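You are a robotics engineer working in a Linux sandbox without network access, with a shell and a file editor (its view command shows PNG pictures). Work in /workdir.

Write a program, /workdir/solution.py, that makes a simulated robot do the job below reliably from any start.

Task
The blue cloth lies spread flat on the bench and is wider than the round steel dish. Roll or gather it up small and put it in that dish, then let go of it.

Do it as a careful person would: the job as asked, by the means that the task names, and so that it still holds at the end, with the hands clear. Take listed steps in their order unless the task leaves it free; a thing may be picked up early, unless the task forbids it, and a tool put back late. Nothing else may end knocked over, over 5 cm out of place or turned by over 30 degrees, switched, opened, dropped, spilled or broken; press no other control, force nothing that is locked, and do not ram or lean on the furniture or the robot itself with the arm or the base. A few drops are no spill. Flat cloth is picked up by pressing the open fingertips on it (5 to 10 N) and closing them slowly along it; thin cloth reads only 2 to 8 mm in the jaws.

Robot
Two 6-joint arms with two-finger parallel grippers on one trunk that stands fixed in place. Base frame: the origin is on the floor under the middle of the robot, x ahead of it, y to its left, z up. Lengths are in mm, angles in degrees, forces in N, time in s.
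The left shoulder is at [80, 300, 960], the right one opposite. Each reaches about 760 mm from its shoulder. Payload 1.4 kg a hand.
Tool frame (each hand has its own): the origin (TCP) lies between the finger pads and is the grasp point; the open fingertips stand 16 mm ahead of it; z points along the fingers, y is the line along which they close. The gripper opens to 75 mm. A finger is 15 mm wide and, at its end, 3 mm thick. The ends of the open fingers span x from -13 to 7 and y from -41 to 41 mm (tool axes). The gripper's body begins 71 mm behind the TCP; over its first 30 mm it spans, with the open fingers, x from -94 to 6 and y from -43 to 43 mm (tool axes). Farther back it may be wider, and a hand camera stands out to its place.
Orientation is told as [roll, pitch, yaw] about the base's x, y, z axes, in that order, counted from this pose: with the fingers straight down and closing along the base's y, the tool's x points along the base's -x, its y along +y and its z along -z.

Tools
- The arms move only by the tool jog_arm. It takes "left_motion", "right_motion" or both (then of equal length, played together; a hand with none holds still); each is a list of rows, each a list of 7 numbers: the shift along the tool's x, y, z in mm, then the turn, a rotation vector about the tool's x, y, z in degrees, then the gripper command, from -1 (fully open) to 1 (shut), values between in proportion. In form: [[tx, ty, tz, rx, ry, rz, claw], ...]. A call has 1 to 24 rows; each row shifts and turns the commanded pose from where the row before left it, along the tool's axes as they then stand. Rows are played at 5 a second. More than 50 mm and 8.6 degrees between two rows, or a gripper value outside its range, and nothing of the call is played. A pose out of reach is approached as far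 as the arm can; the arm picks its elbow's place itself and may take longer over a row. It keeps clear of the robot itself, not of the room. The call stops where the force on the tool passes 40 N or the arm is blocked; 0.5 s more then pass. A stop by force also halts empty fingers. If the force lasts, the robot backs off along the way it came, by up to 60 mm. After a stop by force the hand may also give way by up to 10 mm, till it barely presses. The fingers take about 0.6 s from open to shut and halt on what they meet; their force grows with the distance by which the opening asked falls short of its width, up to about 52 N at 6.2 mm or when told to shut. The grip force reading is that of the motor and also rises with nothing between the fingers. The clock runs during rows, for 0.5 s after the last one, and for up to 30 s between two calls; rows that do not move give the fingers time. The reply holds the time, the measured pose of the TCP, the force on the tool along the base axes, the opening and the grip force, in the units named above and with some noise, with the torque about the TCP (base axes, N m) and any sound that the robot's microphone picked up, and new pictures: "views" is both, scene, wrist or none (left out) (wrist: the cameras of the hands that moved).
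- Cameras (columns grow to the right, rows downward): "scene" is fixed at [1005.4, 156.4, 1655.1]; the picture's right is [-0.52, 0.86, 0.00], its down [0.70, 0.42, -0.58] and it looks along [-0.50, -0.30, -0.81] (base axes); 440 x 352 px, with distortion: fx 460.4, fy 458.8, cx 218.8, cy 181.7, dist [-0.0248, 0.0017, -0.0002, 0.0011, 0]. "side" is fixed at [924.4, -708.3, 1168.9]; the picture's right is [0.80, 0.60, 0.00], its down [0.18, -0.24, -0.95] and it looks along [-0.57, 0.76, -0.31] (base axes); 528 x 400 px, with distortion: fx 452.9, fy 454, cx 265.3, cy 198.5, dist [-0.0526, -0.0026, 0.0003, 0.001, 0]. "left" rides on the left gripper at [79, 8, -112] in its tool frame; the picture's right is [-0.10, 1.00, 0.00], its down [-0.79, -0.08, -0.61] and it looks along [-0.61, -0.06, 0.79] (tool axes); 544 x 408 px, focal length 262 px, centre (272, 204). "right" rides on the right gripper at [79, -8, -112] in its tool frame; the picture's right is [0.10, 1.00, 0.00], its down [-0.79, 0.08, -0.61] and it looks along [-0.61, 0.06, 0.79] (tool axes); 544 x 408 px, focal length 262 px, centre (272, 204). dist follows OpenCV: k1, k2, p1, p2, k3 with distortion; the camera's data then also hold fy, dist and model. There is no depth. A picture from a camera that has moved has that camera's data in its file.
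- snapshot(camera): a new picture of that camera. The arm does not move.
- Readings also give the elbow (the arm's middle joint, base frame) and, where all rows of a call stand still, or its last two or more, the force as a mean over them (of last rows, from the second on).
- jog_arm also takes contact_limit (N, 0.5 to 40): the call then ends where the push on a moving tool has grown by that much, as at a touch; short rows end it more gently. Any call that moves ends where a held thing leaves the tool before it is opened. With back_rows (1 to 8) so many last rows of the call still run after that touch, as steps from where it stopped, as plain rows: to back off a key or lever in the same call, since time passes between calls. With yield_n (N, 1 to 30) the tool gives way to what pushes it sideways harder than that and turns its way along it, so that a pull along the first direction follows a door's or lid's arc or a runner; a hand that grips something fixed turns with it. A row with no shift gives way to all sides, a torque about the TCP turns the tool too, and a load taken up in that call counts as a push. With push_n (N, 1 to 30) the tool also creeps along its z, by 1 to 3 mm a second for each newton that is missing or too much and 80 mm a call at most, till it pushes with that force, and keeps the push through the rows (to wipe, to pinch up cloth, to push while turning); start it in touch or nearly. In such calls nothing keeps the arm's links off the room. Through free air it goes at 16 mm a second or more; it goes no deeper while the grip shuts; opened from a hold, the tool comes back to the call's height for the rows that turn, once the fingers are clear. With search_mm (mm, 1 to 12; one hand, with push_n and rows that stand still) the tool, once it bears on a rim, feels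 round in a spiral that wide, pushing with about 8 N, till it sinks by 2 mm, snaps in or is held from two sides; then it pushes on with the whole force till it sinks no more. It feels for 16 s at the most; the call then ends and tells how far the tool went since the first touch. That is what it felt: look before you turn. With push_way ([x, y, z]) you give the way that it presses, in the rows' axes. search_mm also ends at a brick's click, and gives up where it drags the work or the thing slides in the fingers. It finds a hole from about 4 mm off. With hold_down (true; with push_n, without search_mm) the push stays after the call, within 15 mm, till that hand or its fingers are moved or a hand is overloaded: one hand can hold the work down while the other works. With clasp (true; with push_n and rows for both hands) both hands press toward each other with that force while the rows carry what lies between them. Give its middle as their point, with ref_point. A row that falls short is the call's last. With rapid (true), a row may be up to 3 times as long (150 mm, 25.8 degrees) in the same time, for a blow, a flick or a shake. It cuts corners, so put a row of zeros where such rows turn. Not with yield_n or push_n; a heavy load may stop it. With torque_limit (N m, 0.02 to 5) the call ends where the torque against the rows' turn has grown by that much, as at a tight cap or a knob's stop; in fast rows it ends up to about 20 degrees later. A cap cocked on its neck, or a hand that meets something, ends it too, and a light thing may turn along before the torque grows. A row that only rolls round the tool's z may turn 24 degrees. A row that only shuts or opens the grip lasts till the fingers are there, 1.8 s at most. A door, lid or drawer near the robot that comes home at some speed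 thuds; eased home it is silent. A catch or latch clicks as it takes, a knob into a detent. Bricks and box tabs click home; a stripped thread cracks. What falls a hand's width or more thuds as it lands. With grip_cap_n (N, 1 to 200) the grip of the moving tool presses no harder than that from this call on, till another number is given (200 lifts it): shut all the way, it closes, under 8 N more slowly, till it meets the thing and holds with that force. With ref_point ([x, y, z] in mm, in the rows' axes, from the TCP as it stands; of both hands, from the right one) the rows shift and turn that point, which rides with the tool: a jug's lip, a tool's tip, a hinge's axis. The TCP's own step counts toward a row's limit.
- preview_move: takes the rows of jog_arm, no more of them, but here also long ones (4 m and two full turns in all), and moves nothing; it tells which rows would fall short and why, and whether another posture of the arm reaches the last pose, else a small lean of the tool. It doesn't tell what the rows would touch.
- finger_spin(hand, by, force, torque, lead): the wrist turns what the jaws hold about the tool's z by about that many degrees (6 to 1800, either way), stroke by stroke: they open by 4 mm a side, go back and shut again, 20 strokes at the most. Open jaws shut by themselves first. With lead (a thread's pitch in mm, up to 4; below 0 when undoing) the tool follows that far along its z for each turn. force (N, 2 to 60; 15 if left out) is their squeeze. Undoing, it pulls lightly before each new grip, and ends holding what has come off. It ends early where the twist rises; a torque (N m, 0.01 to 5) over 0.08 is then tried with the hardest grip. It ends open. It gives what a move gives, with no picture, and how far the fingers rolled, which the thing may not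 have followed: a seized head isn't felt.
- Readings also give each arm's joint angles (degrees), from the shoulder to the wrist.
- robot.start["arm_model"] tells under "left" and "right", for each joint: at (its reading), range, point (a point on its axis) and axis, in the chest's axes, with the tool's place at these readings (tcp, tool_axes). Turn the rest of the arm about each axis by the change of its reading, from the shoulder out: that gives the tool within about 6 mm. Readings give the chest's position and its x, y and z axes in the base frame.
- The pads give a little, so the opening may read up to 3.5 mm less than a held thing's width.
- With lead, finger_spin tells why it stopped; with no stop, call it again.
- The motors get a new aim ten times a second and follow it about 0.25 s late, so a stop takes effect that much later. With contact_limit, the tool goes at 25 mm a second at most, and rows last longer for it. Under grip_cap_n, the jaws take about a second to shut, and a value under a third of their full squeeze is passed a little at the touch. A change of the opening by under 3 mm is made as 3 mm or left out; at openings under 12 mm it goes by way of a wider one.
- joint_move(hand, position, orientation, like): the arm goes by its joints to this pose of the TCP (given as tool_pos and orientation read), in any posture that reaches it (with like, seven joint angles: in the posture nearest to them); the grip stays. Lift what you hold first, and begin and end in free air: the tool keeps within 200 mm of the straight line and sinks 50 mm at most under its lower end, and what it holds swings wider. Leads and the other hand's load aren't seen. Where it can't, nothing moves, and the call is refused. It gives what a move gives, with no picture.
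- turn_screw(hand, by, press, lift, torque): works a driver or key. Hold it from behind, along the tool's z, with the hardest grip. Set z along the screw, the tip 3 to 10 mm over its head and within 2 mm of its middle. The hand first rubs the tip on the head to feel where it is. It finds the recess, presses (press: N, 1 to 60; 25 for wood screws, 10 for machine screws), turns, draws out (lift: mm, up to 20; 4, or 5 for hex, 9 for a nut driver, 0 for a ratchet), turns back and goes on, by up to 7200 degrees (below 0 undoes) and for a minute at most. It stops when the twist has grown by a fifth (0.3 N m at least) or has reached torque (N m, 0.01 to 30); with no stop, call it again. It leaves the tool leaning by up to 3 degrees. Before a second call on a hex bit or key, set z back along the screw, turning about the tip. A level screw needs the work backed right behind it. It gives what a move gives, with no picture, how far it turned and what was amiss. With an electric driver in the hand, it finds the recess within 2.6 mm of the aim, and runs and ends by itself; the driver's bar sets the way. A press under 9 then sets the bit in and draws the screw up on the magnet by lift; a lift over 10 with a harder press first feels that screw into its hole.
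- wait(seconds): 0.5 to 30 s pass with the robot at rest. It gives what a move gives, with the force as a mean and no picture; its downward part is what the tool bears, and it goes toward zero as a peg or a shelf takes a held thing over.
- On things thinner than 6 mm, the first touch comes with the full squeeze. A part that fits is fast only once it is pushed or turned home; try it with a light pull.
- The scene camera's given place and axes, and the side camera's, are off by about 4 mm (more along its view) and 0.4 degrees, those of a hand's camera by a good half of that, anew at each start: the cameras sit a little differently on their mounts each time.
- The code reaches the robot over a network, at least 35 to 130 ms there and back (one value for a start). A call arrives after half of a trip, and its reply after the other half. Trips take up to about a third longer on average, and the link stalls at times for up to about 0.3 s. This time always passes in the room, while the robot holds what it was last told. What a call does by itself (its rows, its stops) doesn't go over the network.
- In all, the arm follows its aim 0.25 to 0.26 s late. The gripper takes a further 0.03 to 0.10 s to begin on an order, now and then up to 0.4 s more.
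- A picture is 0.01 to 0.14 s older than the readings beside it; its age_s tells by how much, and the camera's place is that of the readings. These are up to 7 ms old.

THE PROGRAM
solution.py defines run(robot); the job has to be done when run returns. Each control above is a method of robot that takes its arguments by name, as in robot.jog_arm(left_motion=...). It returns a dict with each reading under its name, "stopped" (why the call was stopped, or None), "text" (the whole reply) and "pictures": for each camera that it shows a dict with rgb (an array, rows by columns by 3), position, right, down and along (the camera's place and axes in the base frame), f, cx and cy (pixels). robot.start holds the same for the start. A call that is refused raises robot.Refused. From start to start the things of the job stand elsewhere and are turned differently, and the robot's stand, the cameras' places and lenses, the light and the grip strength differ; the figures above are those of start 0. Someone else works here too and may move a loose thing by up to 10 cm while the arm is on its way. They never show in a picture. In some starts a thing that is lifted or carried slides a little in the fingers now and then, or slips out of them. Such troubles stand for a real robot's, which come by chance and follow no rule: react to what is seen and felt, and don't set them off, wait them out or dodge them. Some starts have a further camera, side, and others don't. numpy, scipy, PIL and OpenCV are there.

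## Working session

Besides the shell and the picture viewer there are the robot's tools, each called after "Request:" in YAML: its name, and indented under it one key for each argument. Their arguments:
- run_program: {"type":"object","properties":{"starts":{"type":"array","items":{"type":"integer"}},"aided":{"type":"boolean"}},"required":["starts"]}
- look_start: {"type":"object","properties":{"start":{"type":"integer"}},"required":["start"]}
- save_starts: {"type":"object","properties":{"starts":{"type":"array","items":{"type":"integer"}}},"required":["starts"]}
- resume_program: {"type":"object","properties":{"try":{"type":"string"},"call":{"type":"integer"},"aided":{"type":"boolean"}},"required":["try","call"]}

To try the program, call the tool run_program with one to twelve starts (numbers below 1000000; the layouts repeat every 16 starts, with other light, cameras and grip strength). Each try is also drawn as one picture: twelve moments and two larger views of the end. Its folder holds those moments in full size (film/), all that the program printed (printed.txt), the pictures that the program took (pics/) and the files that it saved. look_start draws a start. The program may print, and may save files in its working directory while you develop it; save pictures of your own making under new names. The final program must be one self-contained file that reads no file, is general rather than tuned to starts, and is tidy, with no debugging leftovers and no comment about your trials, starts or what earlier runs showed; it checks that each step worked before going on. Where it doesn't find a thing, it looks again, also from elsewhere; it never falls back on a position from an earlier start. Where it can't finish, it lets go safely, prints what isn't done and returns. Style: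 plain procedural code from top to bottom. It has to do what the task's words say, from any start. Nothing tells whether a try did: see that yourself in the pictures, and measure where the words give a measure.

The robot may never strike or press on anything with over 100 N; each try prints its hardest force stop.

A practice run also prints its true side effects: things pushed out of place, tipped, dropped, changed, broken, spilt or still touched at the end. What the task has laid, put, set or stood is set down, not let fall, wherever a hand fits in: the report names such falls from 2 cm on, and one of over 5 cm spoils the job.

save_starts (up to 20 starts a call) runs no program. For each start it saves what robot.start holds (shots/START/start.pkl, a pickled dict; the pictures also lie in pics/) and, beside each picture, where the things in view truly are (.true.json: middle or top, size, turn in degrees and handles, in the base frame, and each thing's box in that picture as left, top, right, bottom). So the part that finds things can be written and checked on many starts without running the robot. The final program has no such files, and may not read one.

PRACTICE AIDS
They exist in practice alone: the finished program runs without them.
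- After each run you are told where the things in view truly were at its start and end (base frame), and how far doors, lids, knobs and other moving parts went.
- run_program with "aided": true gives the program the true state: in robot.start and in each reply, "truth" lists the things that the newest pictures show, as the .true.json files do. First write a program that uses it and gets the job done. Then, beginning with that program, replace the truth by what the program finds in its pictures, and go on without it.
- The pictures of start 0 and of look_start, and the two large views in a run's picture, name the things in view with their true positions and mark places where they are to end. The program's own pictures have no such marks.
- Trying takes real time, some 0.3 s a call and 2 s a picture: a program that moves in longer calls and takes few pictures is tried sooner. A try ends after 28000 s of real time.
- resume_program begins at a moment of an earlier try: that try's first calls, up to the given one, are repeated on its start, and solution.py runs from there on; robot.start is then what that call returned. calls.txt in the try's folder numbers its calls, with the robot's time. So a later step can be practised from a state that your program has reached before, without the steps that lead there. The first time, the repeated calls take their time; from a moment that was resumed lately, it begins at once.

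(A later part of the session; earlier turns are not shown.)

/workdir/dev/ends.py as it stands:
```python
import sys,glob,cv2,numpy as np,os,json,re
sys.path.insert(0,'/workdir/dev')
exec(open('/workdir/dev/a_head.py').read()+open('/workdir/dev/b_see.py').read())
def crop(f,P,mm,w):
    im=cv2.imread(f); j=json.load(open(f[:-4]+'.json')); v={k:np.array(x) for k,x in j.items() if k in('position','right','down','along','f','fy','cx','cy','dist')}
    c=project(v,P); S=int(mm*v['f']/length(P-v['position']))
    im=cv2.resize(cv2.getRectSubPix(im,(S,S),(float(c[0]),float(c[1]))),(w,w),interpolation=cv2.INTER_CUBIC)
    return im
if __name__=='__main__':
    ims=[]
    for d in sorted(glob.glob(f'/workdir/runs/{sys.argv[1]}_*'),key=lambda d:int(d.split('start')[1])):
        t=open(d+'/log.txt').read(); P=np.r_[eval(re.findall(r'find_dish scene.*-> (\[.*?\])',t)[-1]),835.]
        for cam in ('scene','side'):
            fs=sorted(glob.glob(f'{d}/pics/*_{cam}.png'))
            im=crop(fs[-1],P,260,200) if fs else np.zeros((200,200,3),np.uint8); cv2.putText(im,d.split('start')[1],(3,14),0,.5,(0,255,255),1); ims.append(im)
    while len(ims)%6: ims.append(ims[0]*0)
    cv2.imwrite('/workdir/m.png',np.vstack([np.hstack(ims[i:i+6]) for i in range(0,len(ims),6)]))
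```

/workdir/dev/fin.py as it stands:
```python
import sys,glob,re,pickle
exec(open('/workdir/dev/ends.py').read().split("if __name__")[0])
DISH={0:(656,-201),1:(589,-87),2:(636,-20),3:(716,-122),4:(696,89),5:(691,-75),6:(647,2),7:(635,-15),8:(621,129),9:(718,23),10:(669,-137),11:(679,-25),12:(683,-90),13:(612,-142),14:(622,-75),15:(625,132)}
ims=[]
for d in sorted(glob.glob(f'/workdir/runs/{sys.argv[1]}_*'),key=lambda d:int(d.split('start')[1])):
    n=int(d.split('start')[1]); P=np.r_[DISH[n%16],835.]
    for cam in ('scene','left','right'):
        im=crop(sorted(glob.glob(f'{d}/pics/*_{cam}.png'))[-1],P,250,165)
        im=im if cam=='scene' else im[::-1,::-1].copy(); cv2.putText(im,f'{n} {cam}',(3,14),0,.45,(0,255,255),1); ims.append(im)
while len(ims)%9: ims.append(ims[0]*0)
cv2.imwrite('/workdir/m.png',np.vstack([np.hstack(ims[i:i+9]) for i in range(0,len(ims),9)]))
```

View /workdir/m.png

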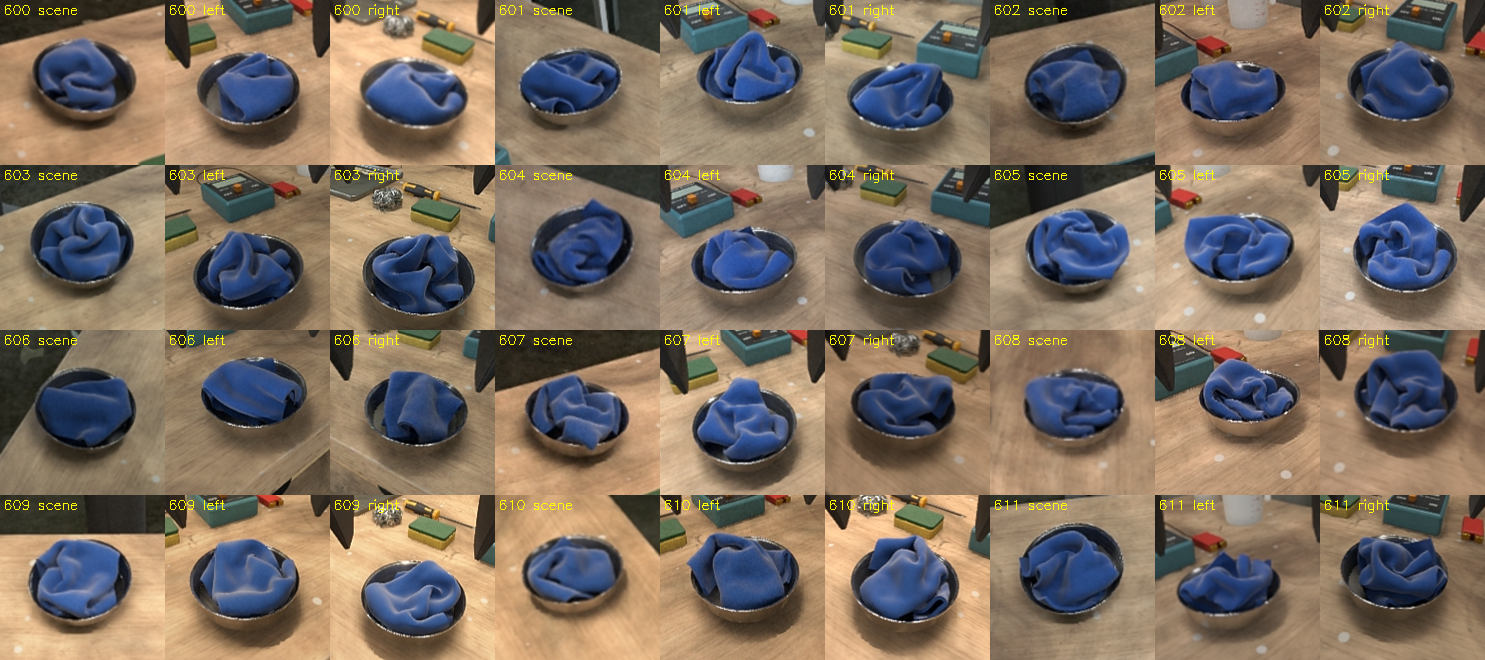

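Request:
run_program:
  starts: [612,613,614,615,48213,90714,133772,271805,404416,567891,718282,945609]

```text
start 612: the program ran to its end; ended at 85 s after 50 calls; force stops 0; side effects: none; picture: runs/033_start612/film.png
truly, at the start (base frame, mm): microfibre cloth middle [660.0, 313.0, 803.0], its own corners [[532.0, 427.0, 803.0], [543.0, 193.0, 804.0], [780.0, 203.0, 803.0], [768.0, 437.0, 803.0]], 100% lying open; steel parts dish middle [696.0, 89.0, 821.0], turned 98.0 degrees
truly, at the end (base frame, mm): microfibre cloth middle [694.0, 88.0, 834.0], its own corners [[648.0, 137.0, 851.0], [701.0, 53.0, 817.0], [758.0, 61.0, 851.0], [651.0, 132.0, 826.0]], 23% lying open; steel parts dish middle [696.0, 89.0, 821.0], turned 98.0 degrees
truly, parts that move: right bench drawer slides from 0 (shut) to 605 (open) mm: 0 at the start, 0 to 0 on the way, 0 at the end; tester switch slides from 0 (shut) to 22 (open) mm: 0 at the start, 0 to 0 on the way, 0 at the end
The cloth lies gathered in the dish.

start 613: the program ran to its end; ended at 337 s after 191 calls; force stops 0; side effects: none; picture: runs/033_start613/film.png
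truly, at the start (base frame, mm): microfibre cloth middle [674.0, 231.0, 803.0], its own corners [[560.0, 358.0, 803.0], [545.0, 125.0, 804.0], [781.0, 108.0, 803.0], [796.0, 342.0, 803.0]], 100% lying open; steel parts dish middle [691.0, -75.0, 821.0], turned 8.0 degrees
truly, at the end (base frame, mm): microfibre cloth middle [688.0, -73.0, 836.0], its own corners [[678.0, -128.0, 817.0], [733.0, -116.0, 817.0], [753.0, -84.0, 827.0], [752.0, -60.0, 828.0]], 24% lying open; steel parts dish middle [691.0, -75.0, 821.0], turned 8.0 degrees
truly, parts that move: right bench drawer slides from 0 (shut) to 605 (open) mm: 0 at the start, 0 to 0 on the way, 0 at the end; tester switch slides from 0 (shut) to 22 (open) mm: 0 at the start, 0 to 0 on the way, 0 at the end
The cloth lies gathered in the dish.

start 614: the program ran to its end; ended at 90 s after 50 calls; force stops 0; side effects: none; picture: runs/033_start614/film.png
truly, at the start (base frame, mm): microfibre cloth middle [648.0, 243.0, 803.0], its own corners [[526.0, 363.0, 803.0], [526.0, 129.0, 804.0], [762.0, 127.0, 803.0], [762.0, 361.0, 803.0]], 100% lying open; steel parts dish middle [647.0, 2.0, 821.0], turned 46.0 degrees
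truly, at the end (base frame, mm): microfibre cloth middle [646.0, -1.0, 834.0], its own corners [[585.0, -5.0, 847.0], [656.0, -38.0, 818.0], [658.0, 5.0, 817.0], [611.0, 53.0, 825.0]], 24% lying open; steel parts dish middle [647.0, 2.0, 821.0], turned 46.0 degrees
truly, parts that move: right bench drawer slides from 0 (shut) to 605 (open) mm: 0 at the start, 0 to 0 on the way, 0 at the end; tester switch slides from 0 (shut) to 22 (open) mm: 0 at the start, 0 to 0 on the way, 0 at the end
The cloth lies gathered in the dish.

start 615: the program ran to its end; ended at 93 s after 50 calls; force stops 0; side effects: none; picture: runs/033_start615/film.png
truly, at the start (base frame, mm): microfibre cloth middle [604.0, 340.0, 803.0], its own corners [[471.0, 448.0, 803.0], [494.0, 215.0, 804.0], [729.0, 237.0, 803.0], [706.0, 469.0, 803.0]], 100% lying open; steel parts dish middle [635.0, -15.0, 821.0], turned 19.0 degrees; bench steel scourer middle [793.0, 317.0, 818.0]; sponge middle [807.0, 185.0, 816.0]
truly, at the end (base frame, mm): microfibre cloth middle [634.0, -20.0, 835.0], its own corners [[571.0, -29.0, 847.0], [636.0, -53.0, 817.0], [676.0, -48.0, 817.0], [597.0, 37.0, 830.0]], 25% lying open; steel parts dish middle [635.0, -15.0, 821.0], turned 19.0 degrees
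truly, parts that move: right bench drawer slides from 0 (shut) to 605 (open) mm: 0 at the start, 0 to 0 on the way, 0 at the end; tester switch slides from 0 (shut) to 22 (open) mm: 0 at the start, 0 to 0 on the way, 0 at the end
The cloth lies gathered in the dish.

start 48213: the program ran to its end; ended at 113 s after 68 calls; force stops 0; side effects: none; picture: runs/033_start48213/film.png
truly, at the start (base frame, mm): microfibre cloth middle [674.0, 231.0, 803.0], its own corners [[560.0, 358.0, 803.0], [545.0, 125.0, 804.0], [781.0, 108.0, 803.0], [796.0, 342.0, 803.0]], 100% lying open; steel parts dish middle [691.0, -75.0, 821.0], turned 8.0 degrees
truly, at the end (base frame, mm): microfibre cloth middle [705.0, -77.0, 836.0], its own corners [[680.0, -127.0, 829.0], [660.0, -129.0, 823.0], [668.0, -118.0, 817.0], [689.0, -27.0, 817.0]], 25% lying open; steel parts dish middle [691.0, -75.0, 821.0], turned 8.0 degrees
truly, parts that move: right bench drawer slides from 0 (shut) to 605 (open) mm: 0 at the start, 0 to 0 on the way, 0 at the end; tester switch slides from 0 (shut) to 22 (open) mm: 0 at the start, 0 to 0 on the way, 0 at the end
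The cloth lies gathered in the dish.

start 90714: the program ran to its end; ended at 122 s after 68 calls; force stops 0; side effects: none; picture: runs/033_start90714/film.png
truly, at the start (base frame, mm): microfibre cloth middle [660.0, 251.0, 803.0], its own corners [[543.0, 376.0, 803.0], [533.0, 142.0, 804.0], [770.0, 131.0, 803.0], [779.0, 364.0, 803.0]], 100% lying open; steel parts dish middle [669.0, -137.0, 821.0], turned 59.0 degrees
truly, at the end (base frame, mm): microfibre cloth middle [670.0, -140.0, 835.0], its own corners [[651.0, -193.0, 817.0], [635.0, -188.0, 822.0], [685.0, -201.0, 842.0], [622.0, -109.0, 821.0]], 24% lying open; steel parts dish middle [669.0, -137.0, 821.0], turned 59.0 degrees
truly, parts that move: tester switch slides from 0 (shut) to 22 (open) mm: 0 at the start, 0 to 0 on the way, 0 at the end; right bench drawer slides from 0 (shut) to 605 (open) mm: 0 at the start, 0 to 0 on the way, 0 at the end
The cloth lies gathered in the dish.

start 133772: the program ran to its end; ended at 131 s after 77 calls; force stops 0; side effects: none; picture: runs/033_start133772/film.png
truly, at the start (base frame, mm): microfibre cloth middle [696.0, 229.0, 803.0], its own corners [[580.0, 355.0, 803.0], [569.0, 121.0, 804.0], [805.0, 108.0, 803.0], [816.0, 342.0, 803.0]], 100% lying open; steel parts dish middle [683.0, -90.0, 821.0], turned 6.0 degrees
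truly, at the end (base frame, mm): microfibre cloth middle [684.0, -87.0, 835.0], its own corners [[690.0, -83.0, 817.0], [688.0, -133.0, 817.0], [743.0, -86.0, 819.0], [702.0, -16.0, 860.0]], 25% lying open; steel parts dish middle [683.0, -90.0, 821.0], turned 6.0 degrees
truly, parts that move: tester switch slides from 0 (shut) to 22 (open) mm: 0 at the start, 0 to 0 on the way, 0 at the end; right bench drawer slides from 0 (shut) to 605 (open) mm: 0 at the start, 0 to 0 on the way, 0 at the end
The fingers do not have the cloth; looking for it again.
The cloth lies gathered in the dish.

start 271805: the program ran to its end; ended at 108 s after 68 calls; force stops 0; side effects: none; picture: runs/033_start271805/film.png
truly, at the start (base frame, mm): microfibre cloth middle [597.0, 261.0, 803.0], its own corners [[468.0, 373.0, 803.0], [483.0, 140.0, 804.0], [719.0, 153.0, 803.0], [704.0, 386.0, 803.0]], 100% lying open; steel parts dish middle [612.0, -142.0, 821.0], turned -74.0 degrees
truly, at the end (base frame, mm): microfibre cloth middle [613.0, -152.0, 837.0], its own corners [[587.0, -163.0, 816.0], [617.0, -207.0, 838.0], [676.0, -152.0, 835.0], [663.0, -110.0, 818.0]], 22% lying open; steel parts dish middle [612.0, -142.0, 821.0], turned -74.0 degrees
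truly, parts that move: right bench drawer slides from 0 (shut) to 605 (open) mm: 0 at the start, 0 to 0 on the way, 0 at the end; tester switch slides from 0 (shut) to 22 (open) mm: 0 at the start, 0 to 0 on the way, 0 at the end
The cloth lies gathered in the dish.

start 404416: the program ran to its end; ended at 109 s after 68 calls; force stops 0; side effects: none; picture: runs/033_start404416/film.png
truly, at the start (base frame, mm): microfibre cloth middle [641.0, 191.0, 803.0], its own corners [[526.0, 318.0, 803.0], [512.0, 85.0, 804.0], [748.0, 69.0, 803.0], [762.0, 303.0, 803.0]], 100% lying open; steel parts dish middle [656.0, -201.0, 821.0], turned 5.0 degrees
truly, at the end (base frame, mm): microfibre cloth middle [656.0, -197.0, 834.0], its own corners [[612.0, -213.0, 816.0], [632.0, -226.0, 828.0], [646.0, -198.0, 817.0], [627.0, -149.0, 831.0]], 26% lying open; steel parts dish middle [656.0, -201.0, 821.0], turned 5.0 degrees
truly, parts that move: right bench drawer slides from 0 (shut) to 605 (open) mm: 0 at the start, 0 to 0 on the way, 0 at the end; tester switch slides from 0 (shut) to 22 (open) mm: 0 at the start, 0 to 0 on the way, 0 at the end
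The cloth lies gathered in the dish.

start 567891: the program ran to its end; ended at 127 s after 68 calls; force stops 0; side effects: none; picture: runs/033_start567891/film.png
truly, at the start (base frame, mm): microfibre cloth middle [700.0, 252.0, 803.0], its own corners [[577.0, 371.0, 803.0], [579.0, 137.0, 804.0], [816.0, 138.0, 803.0], [813.0, 372.0, 803.0]], 100% lying open; steel parts dish middle [716.0, -122.0, 821.0], turned 7.0 degrees
truly, at the end (base frame, mm): microfibre cloth middle [726.0, -120.0, 834.0], its own corners [[654.0, -151.0, 863.0], [727.0, -169.0, 816.0], [767.0, -148.0, 817.0], [681.0, -94.0, 817.0]], 26% lying open; steel parts dish middle [716.0, -122.0, 821.0], turned 7.0 degrees
truly, parts that move: tester switch slides from 0 (shut) to 22 (open) mm: 0 at the start, 0 to 0 on the way, 0 at the end; right bench drawer slides from 0 (shut) to 605 (open) mm: 0 at the start, 0 to 0 on the way, 0 at the end
The cloth lies gathered in the dish.

start 718282: the program ran to its end; ended at 272 s after 148 calls; force stops 0; side effects: none; picture: runs/033_start718282/film.png
truly, at the start (base frame, mm): microfibre cloth middle [660.0, 251.0, 803.0], its own corners [[543.0, 376.0, 803.0], [533.0, 142.0, 804.0], [770.0, 131.0, 803.0], [779.0, 364.0, 803.0]], 100% lying open; steel parts dish middle [669.0, -137.0, 821.0], turned 59.0 degrees
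truly, at the end (base frame, mm): microfibre cloth middle [671.0, -145.0, 835.0], its own corners [[634.0, -149.0, 817.0], [712.0, -172.0, 817.0], [695.0, -101.0, 817.0], [656.0, -122.0, 822.0]], 22% lying open; steel parts dish middle [669.0, -137.0, 821.0], turned 59.0 degrees
truly, parts that move: tester switch slides from 0 (shut) to 22 (open) mm: 0 at the start, 0 to 0 on the way, 0 at the end; right bench drawer slides from 0 (shut) to 605 (open) mm: 0 at the start, 0 to 0 on the way, 0 at the end
The cloth lies gathered in the dish.

start 945609: the program ran to its end; ended at 93 s after 50 calls; force stops 0; side effects: none; picture: runs/033_start945609/film.png
truly, at the start (base frame, mm): microfibre cloth middle [674.0, 349.0, 803.0], its own corners [[544.0, 461.0, 803.0], [560.0, 228.0, 804.0], [796.0, 242.0, 803.0], [781.0, 475.0, 803.0]], 100% lying open; steel parts dish middle [718.0, 23.0, 821.0], turned -138.0 degrees
truly, at the end (base frame, mm): microfibre cloth middle [720.0, 27.0, 836.0], its own corners [[706.0, -5.0, 818.0], [725.0, -43.0, 835.0], [704.0, -40.0, 831.0], [694.0, 82.0, 831.0]], 24% lying open; steel parts dish middle [718.0, 23.0, 821.0], turned -138.0 degrees
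truly, parts that move: right bench drawer slides from 0 (shut) to 605 (open) mm: 0 at the start, 0 to 0 on the way, 0 at the end; tester switch slides from 0 (shut) to 22 (open) mm: 0 at the start, 0 to 0 on the way, 0 at the end
The cloth lies gathered in the dish.
```

```bash
cd /workdir/dev; python3 fin.py 033; cut -c1-220 ../runs/033_start133772/calls.txt | head -50; ls ../runs/033_start133772/pics | tr '\n' ' '
```

```text
1 1.8 s jog_arm
2 5.2 s jog_arm
3 5.3 s snapshot
4 5.5 s snapshot
5 5.7 s snapshot
6 5.9 s snapshot
7 6.0 s snapshot
8 9.6 s jog_arm
9 9.7 s snapshot
10 12.0 s jog_arm
11 15.2 s jog_arm
12 18.3 s jog_arm
13 18.4 s snapshot
14 20.6 s jog_arm
15 20.7 s snapshot
16 22.8 s jog_arm
17 22.9 s snapshot
18 24.1 s jog_arm
19 25.2 s jog_arm
20 26.8 s jog_arm
21 28.8 s jog_arm
22 28.9 s snapshot
23 31.9 s jog_arm
24 31.9 s snapshot
25 32.1 s snapshot
26 35.9 s jog_arm
27 36.0 s snapshot
28 38.1 s jog_arm
29 41.1 s jog_arm
30 43.7 s jog_arm
31 43.8 s snapshot
32 48.0 s jog_arm
33 48.1 s snapshot
34 48.2 s snapshot
35 52.0 s jog_arm
36 52.1 s snapshot
37 54.9 s jog_arm
38 58.2 s jog_arm
39 61.2 s jog_arm
40 61.3 s snapshot
41 63.5 s jog_arm
42 63.6 s snapshot
43 69.0 s jog_arm
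44 74.4 s jog_arm
45 79.8 s jog_arm
46 83.0 s jog_arm
47 83.0 s snapshot
48 88.5 s jog_arm
49 94.0 s jog_arm
50 95.6 s jog_arm
000_left.json 000_left.png 000_right.json 000_right.png 000_scene.json 000_scene.png 000_side.json 000_side.png 004_scene.json 004_scene.png 005_scene.json 005_scene.png 006_side.json 006_side.png 007_scene.json 007_scene.png 008_scene.json 008_scene.png 010_scene.json 010_scene.png 015_left.json 015_left.png 018_scene.json 018_scene.png 020_scene.json 020_scene.png 026_left.json 026_left.png 028_scene.json 028_scene.png 029_scene.json 029_scene.png 031_scene.json 031_scene.png 036_right.json 036_right.png 039_scene.json 039_scene.png 040_scene.json 040_scene.png 042_scene.json 042_scene.png 047_right.json 047_right.png 050_scene.json 050_scene.png 058_scene.json 058_scene.png 064_scene.json 064_scene.png 070_right.json 070_right.png 072_scene.json 072_scene.png 076_scene.json 076_scene.png 082_right.json 082_right.png 084_scene.json 084_scene.png 085_scene.json 085_scene.png 087_left.json 087_left.png 091_right.json 091_right.png 093_scene.json 093_scene.png 
```

View /workdir/m.png

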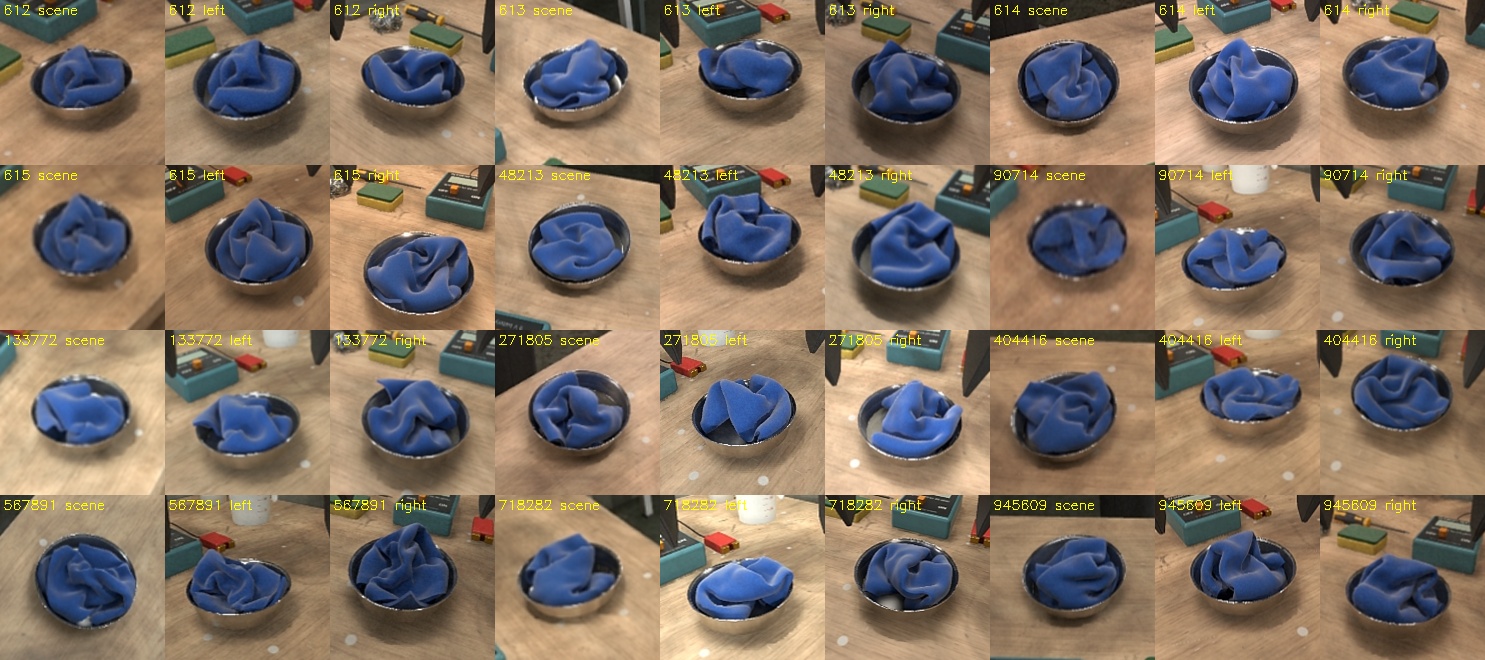

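View /workdir/runs/033_start133772/film.png

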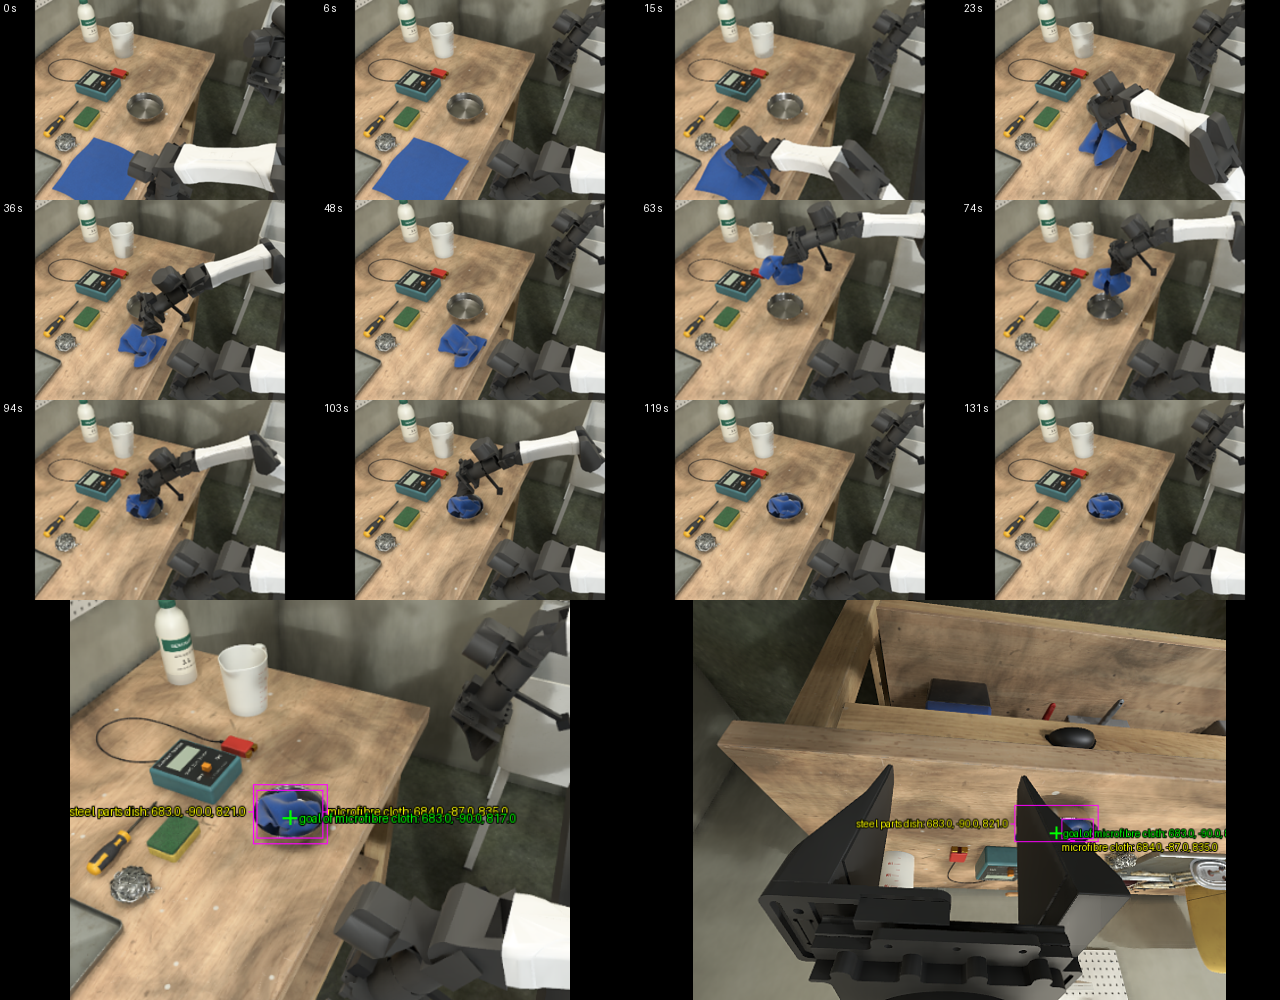

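```bash
cd /workdir; md5sum solution.py; python3 - <<'E'
import glob,re,numpy as np
from PIL import Image, ImageDraw
# true corners at the end (from the two replies), farthest from the dish's middle
ends={611:((716,-122),[(704,-177),(704,-195),(773,-156),(715,-146)]),133772:((683,-90),[(702,-16),(743,-86)]),601:((718,23),[(660,-12),(671,69)]),567891:((716,-122),[(654,-151)]),612:((696,89),[(648,137),(758,61)])}
for k,(d,c) in ends.items(): print(k, np.linalg.norm(np.array(c)-d,axis=1).max().round())
rows=[]
for r in ['032_start606','032_start607','032_start610','033_start613','033_start718282']:
    t=[(float(l.split()[1]),l.split()[3]) for l in open(f'runs/{r}/calls.txt') if re.match(r'\d+ ',l)]
    long=[t[i][0] for i in range(1,len(t)) if t[i][0]-t[i-1][0]>5.15]
    groups=np.split(long,np.where(np.diff(long)>20)[0]+1)
    print(r,'spirals',sum(len(g)>=4 for g in groups))
    ps=sorted(glob.glob(f'runs/{r}/pics/*_scene.png'))
    ps=[ps[int(i)] for i in np.linspace(6,len(ps)-1,10)]
    row=np.hstack([np.array(Image.open(p).convert('RGB').resize((190,152))) for p in ps])
    im=Image.fromarray(row); ImageDraw.Draw(im).text((2,2),r,fill='yellow'); rows.append(np.array(im))
Image.fromarray(np.vstack(rows)).save('long_tries.png')
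E
```

```text
0f54447cc2043bf914c109f143169c6a  solution.py
611 74.0
133772 76.0
601 68.0
567891 68.0
612 68.0
032_start606 spirals 2
032_start607 spirals 2
032_start610 spirals 2
033_start613 spirals 4
033_start718282 spirals 3
```

View /workdir/long_tries.png

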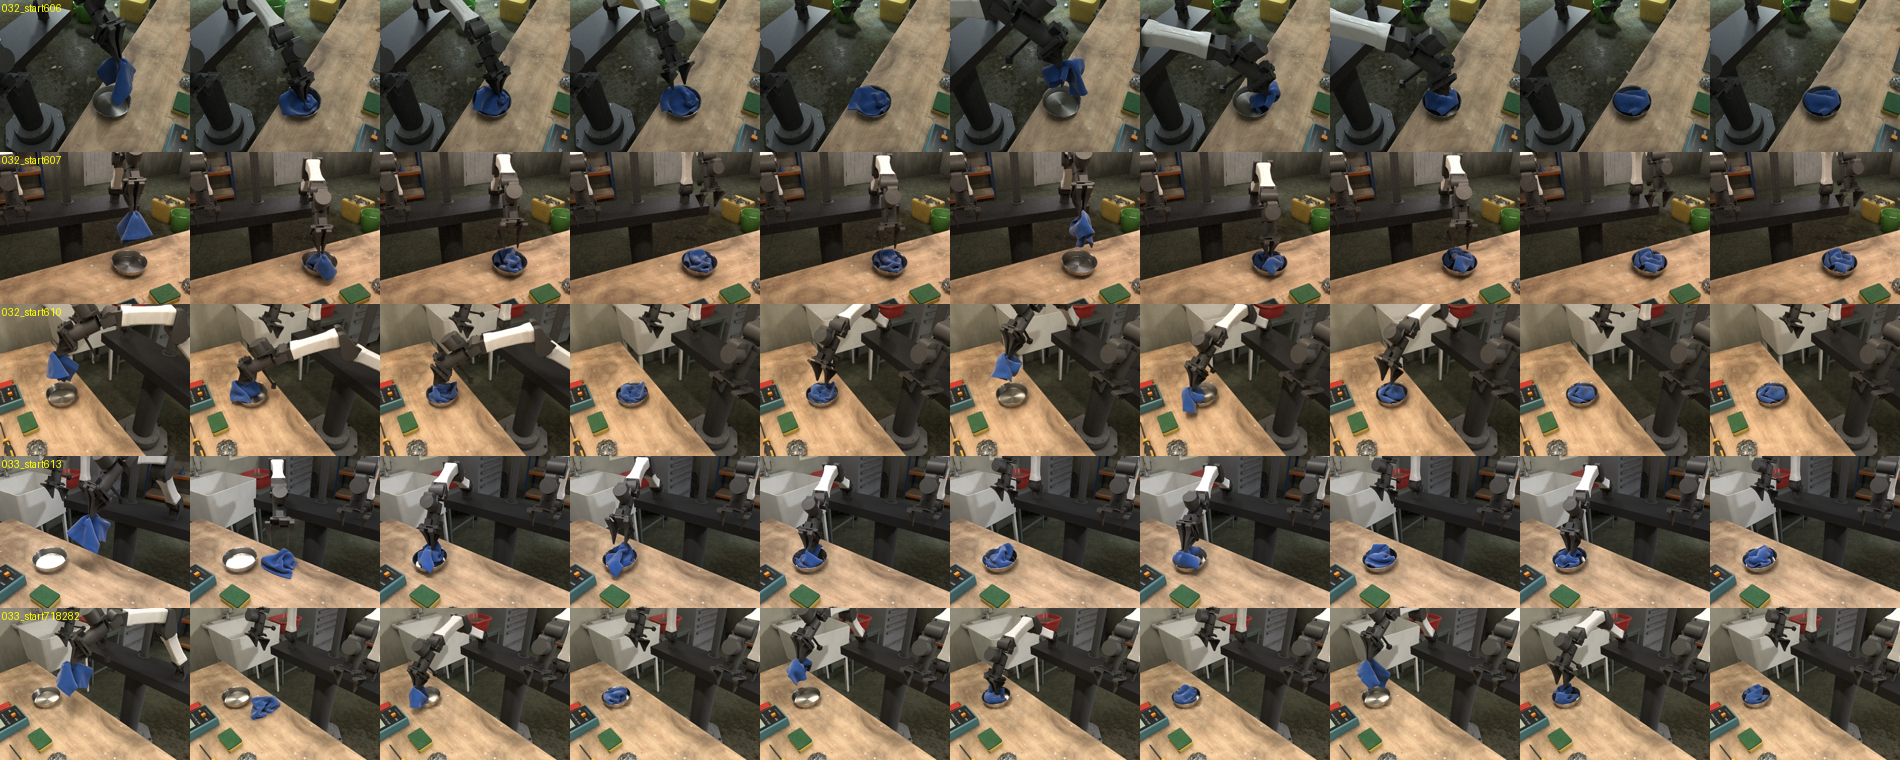

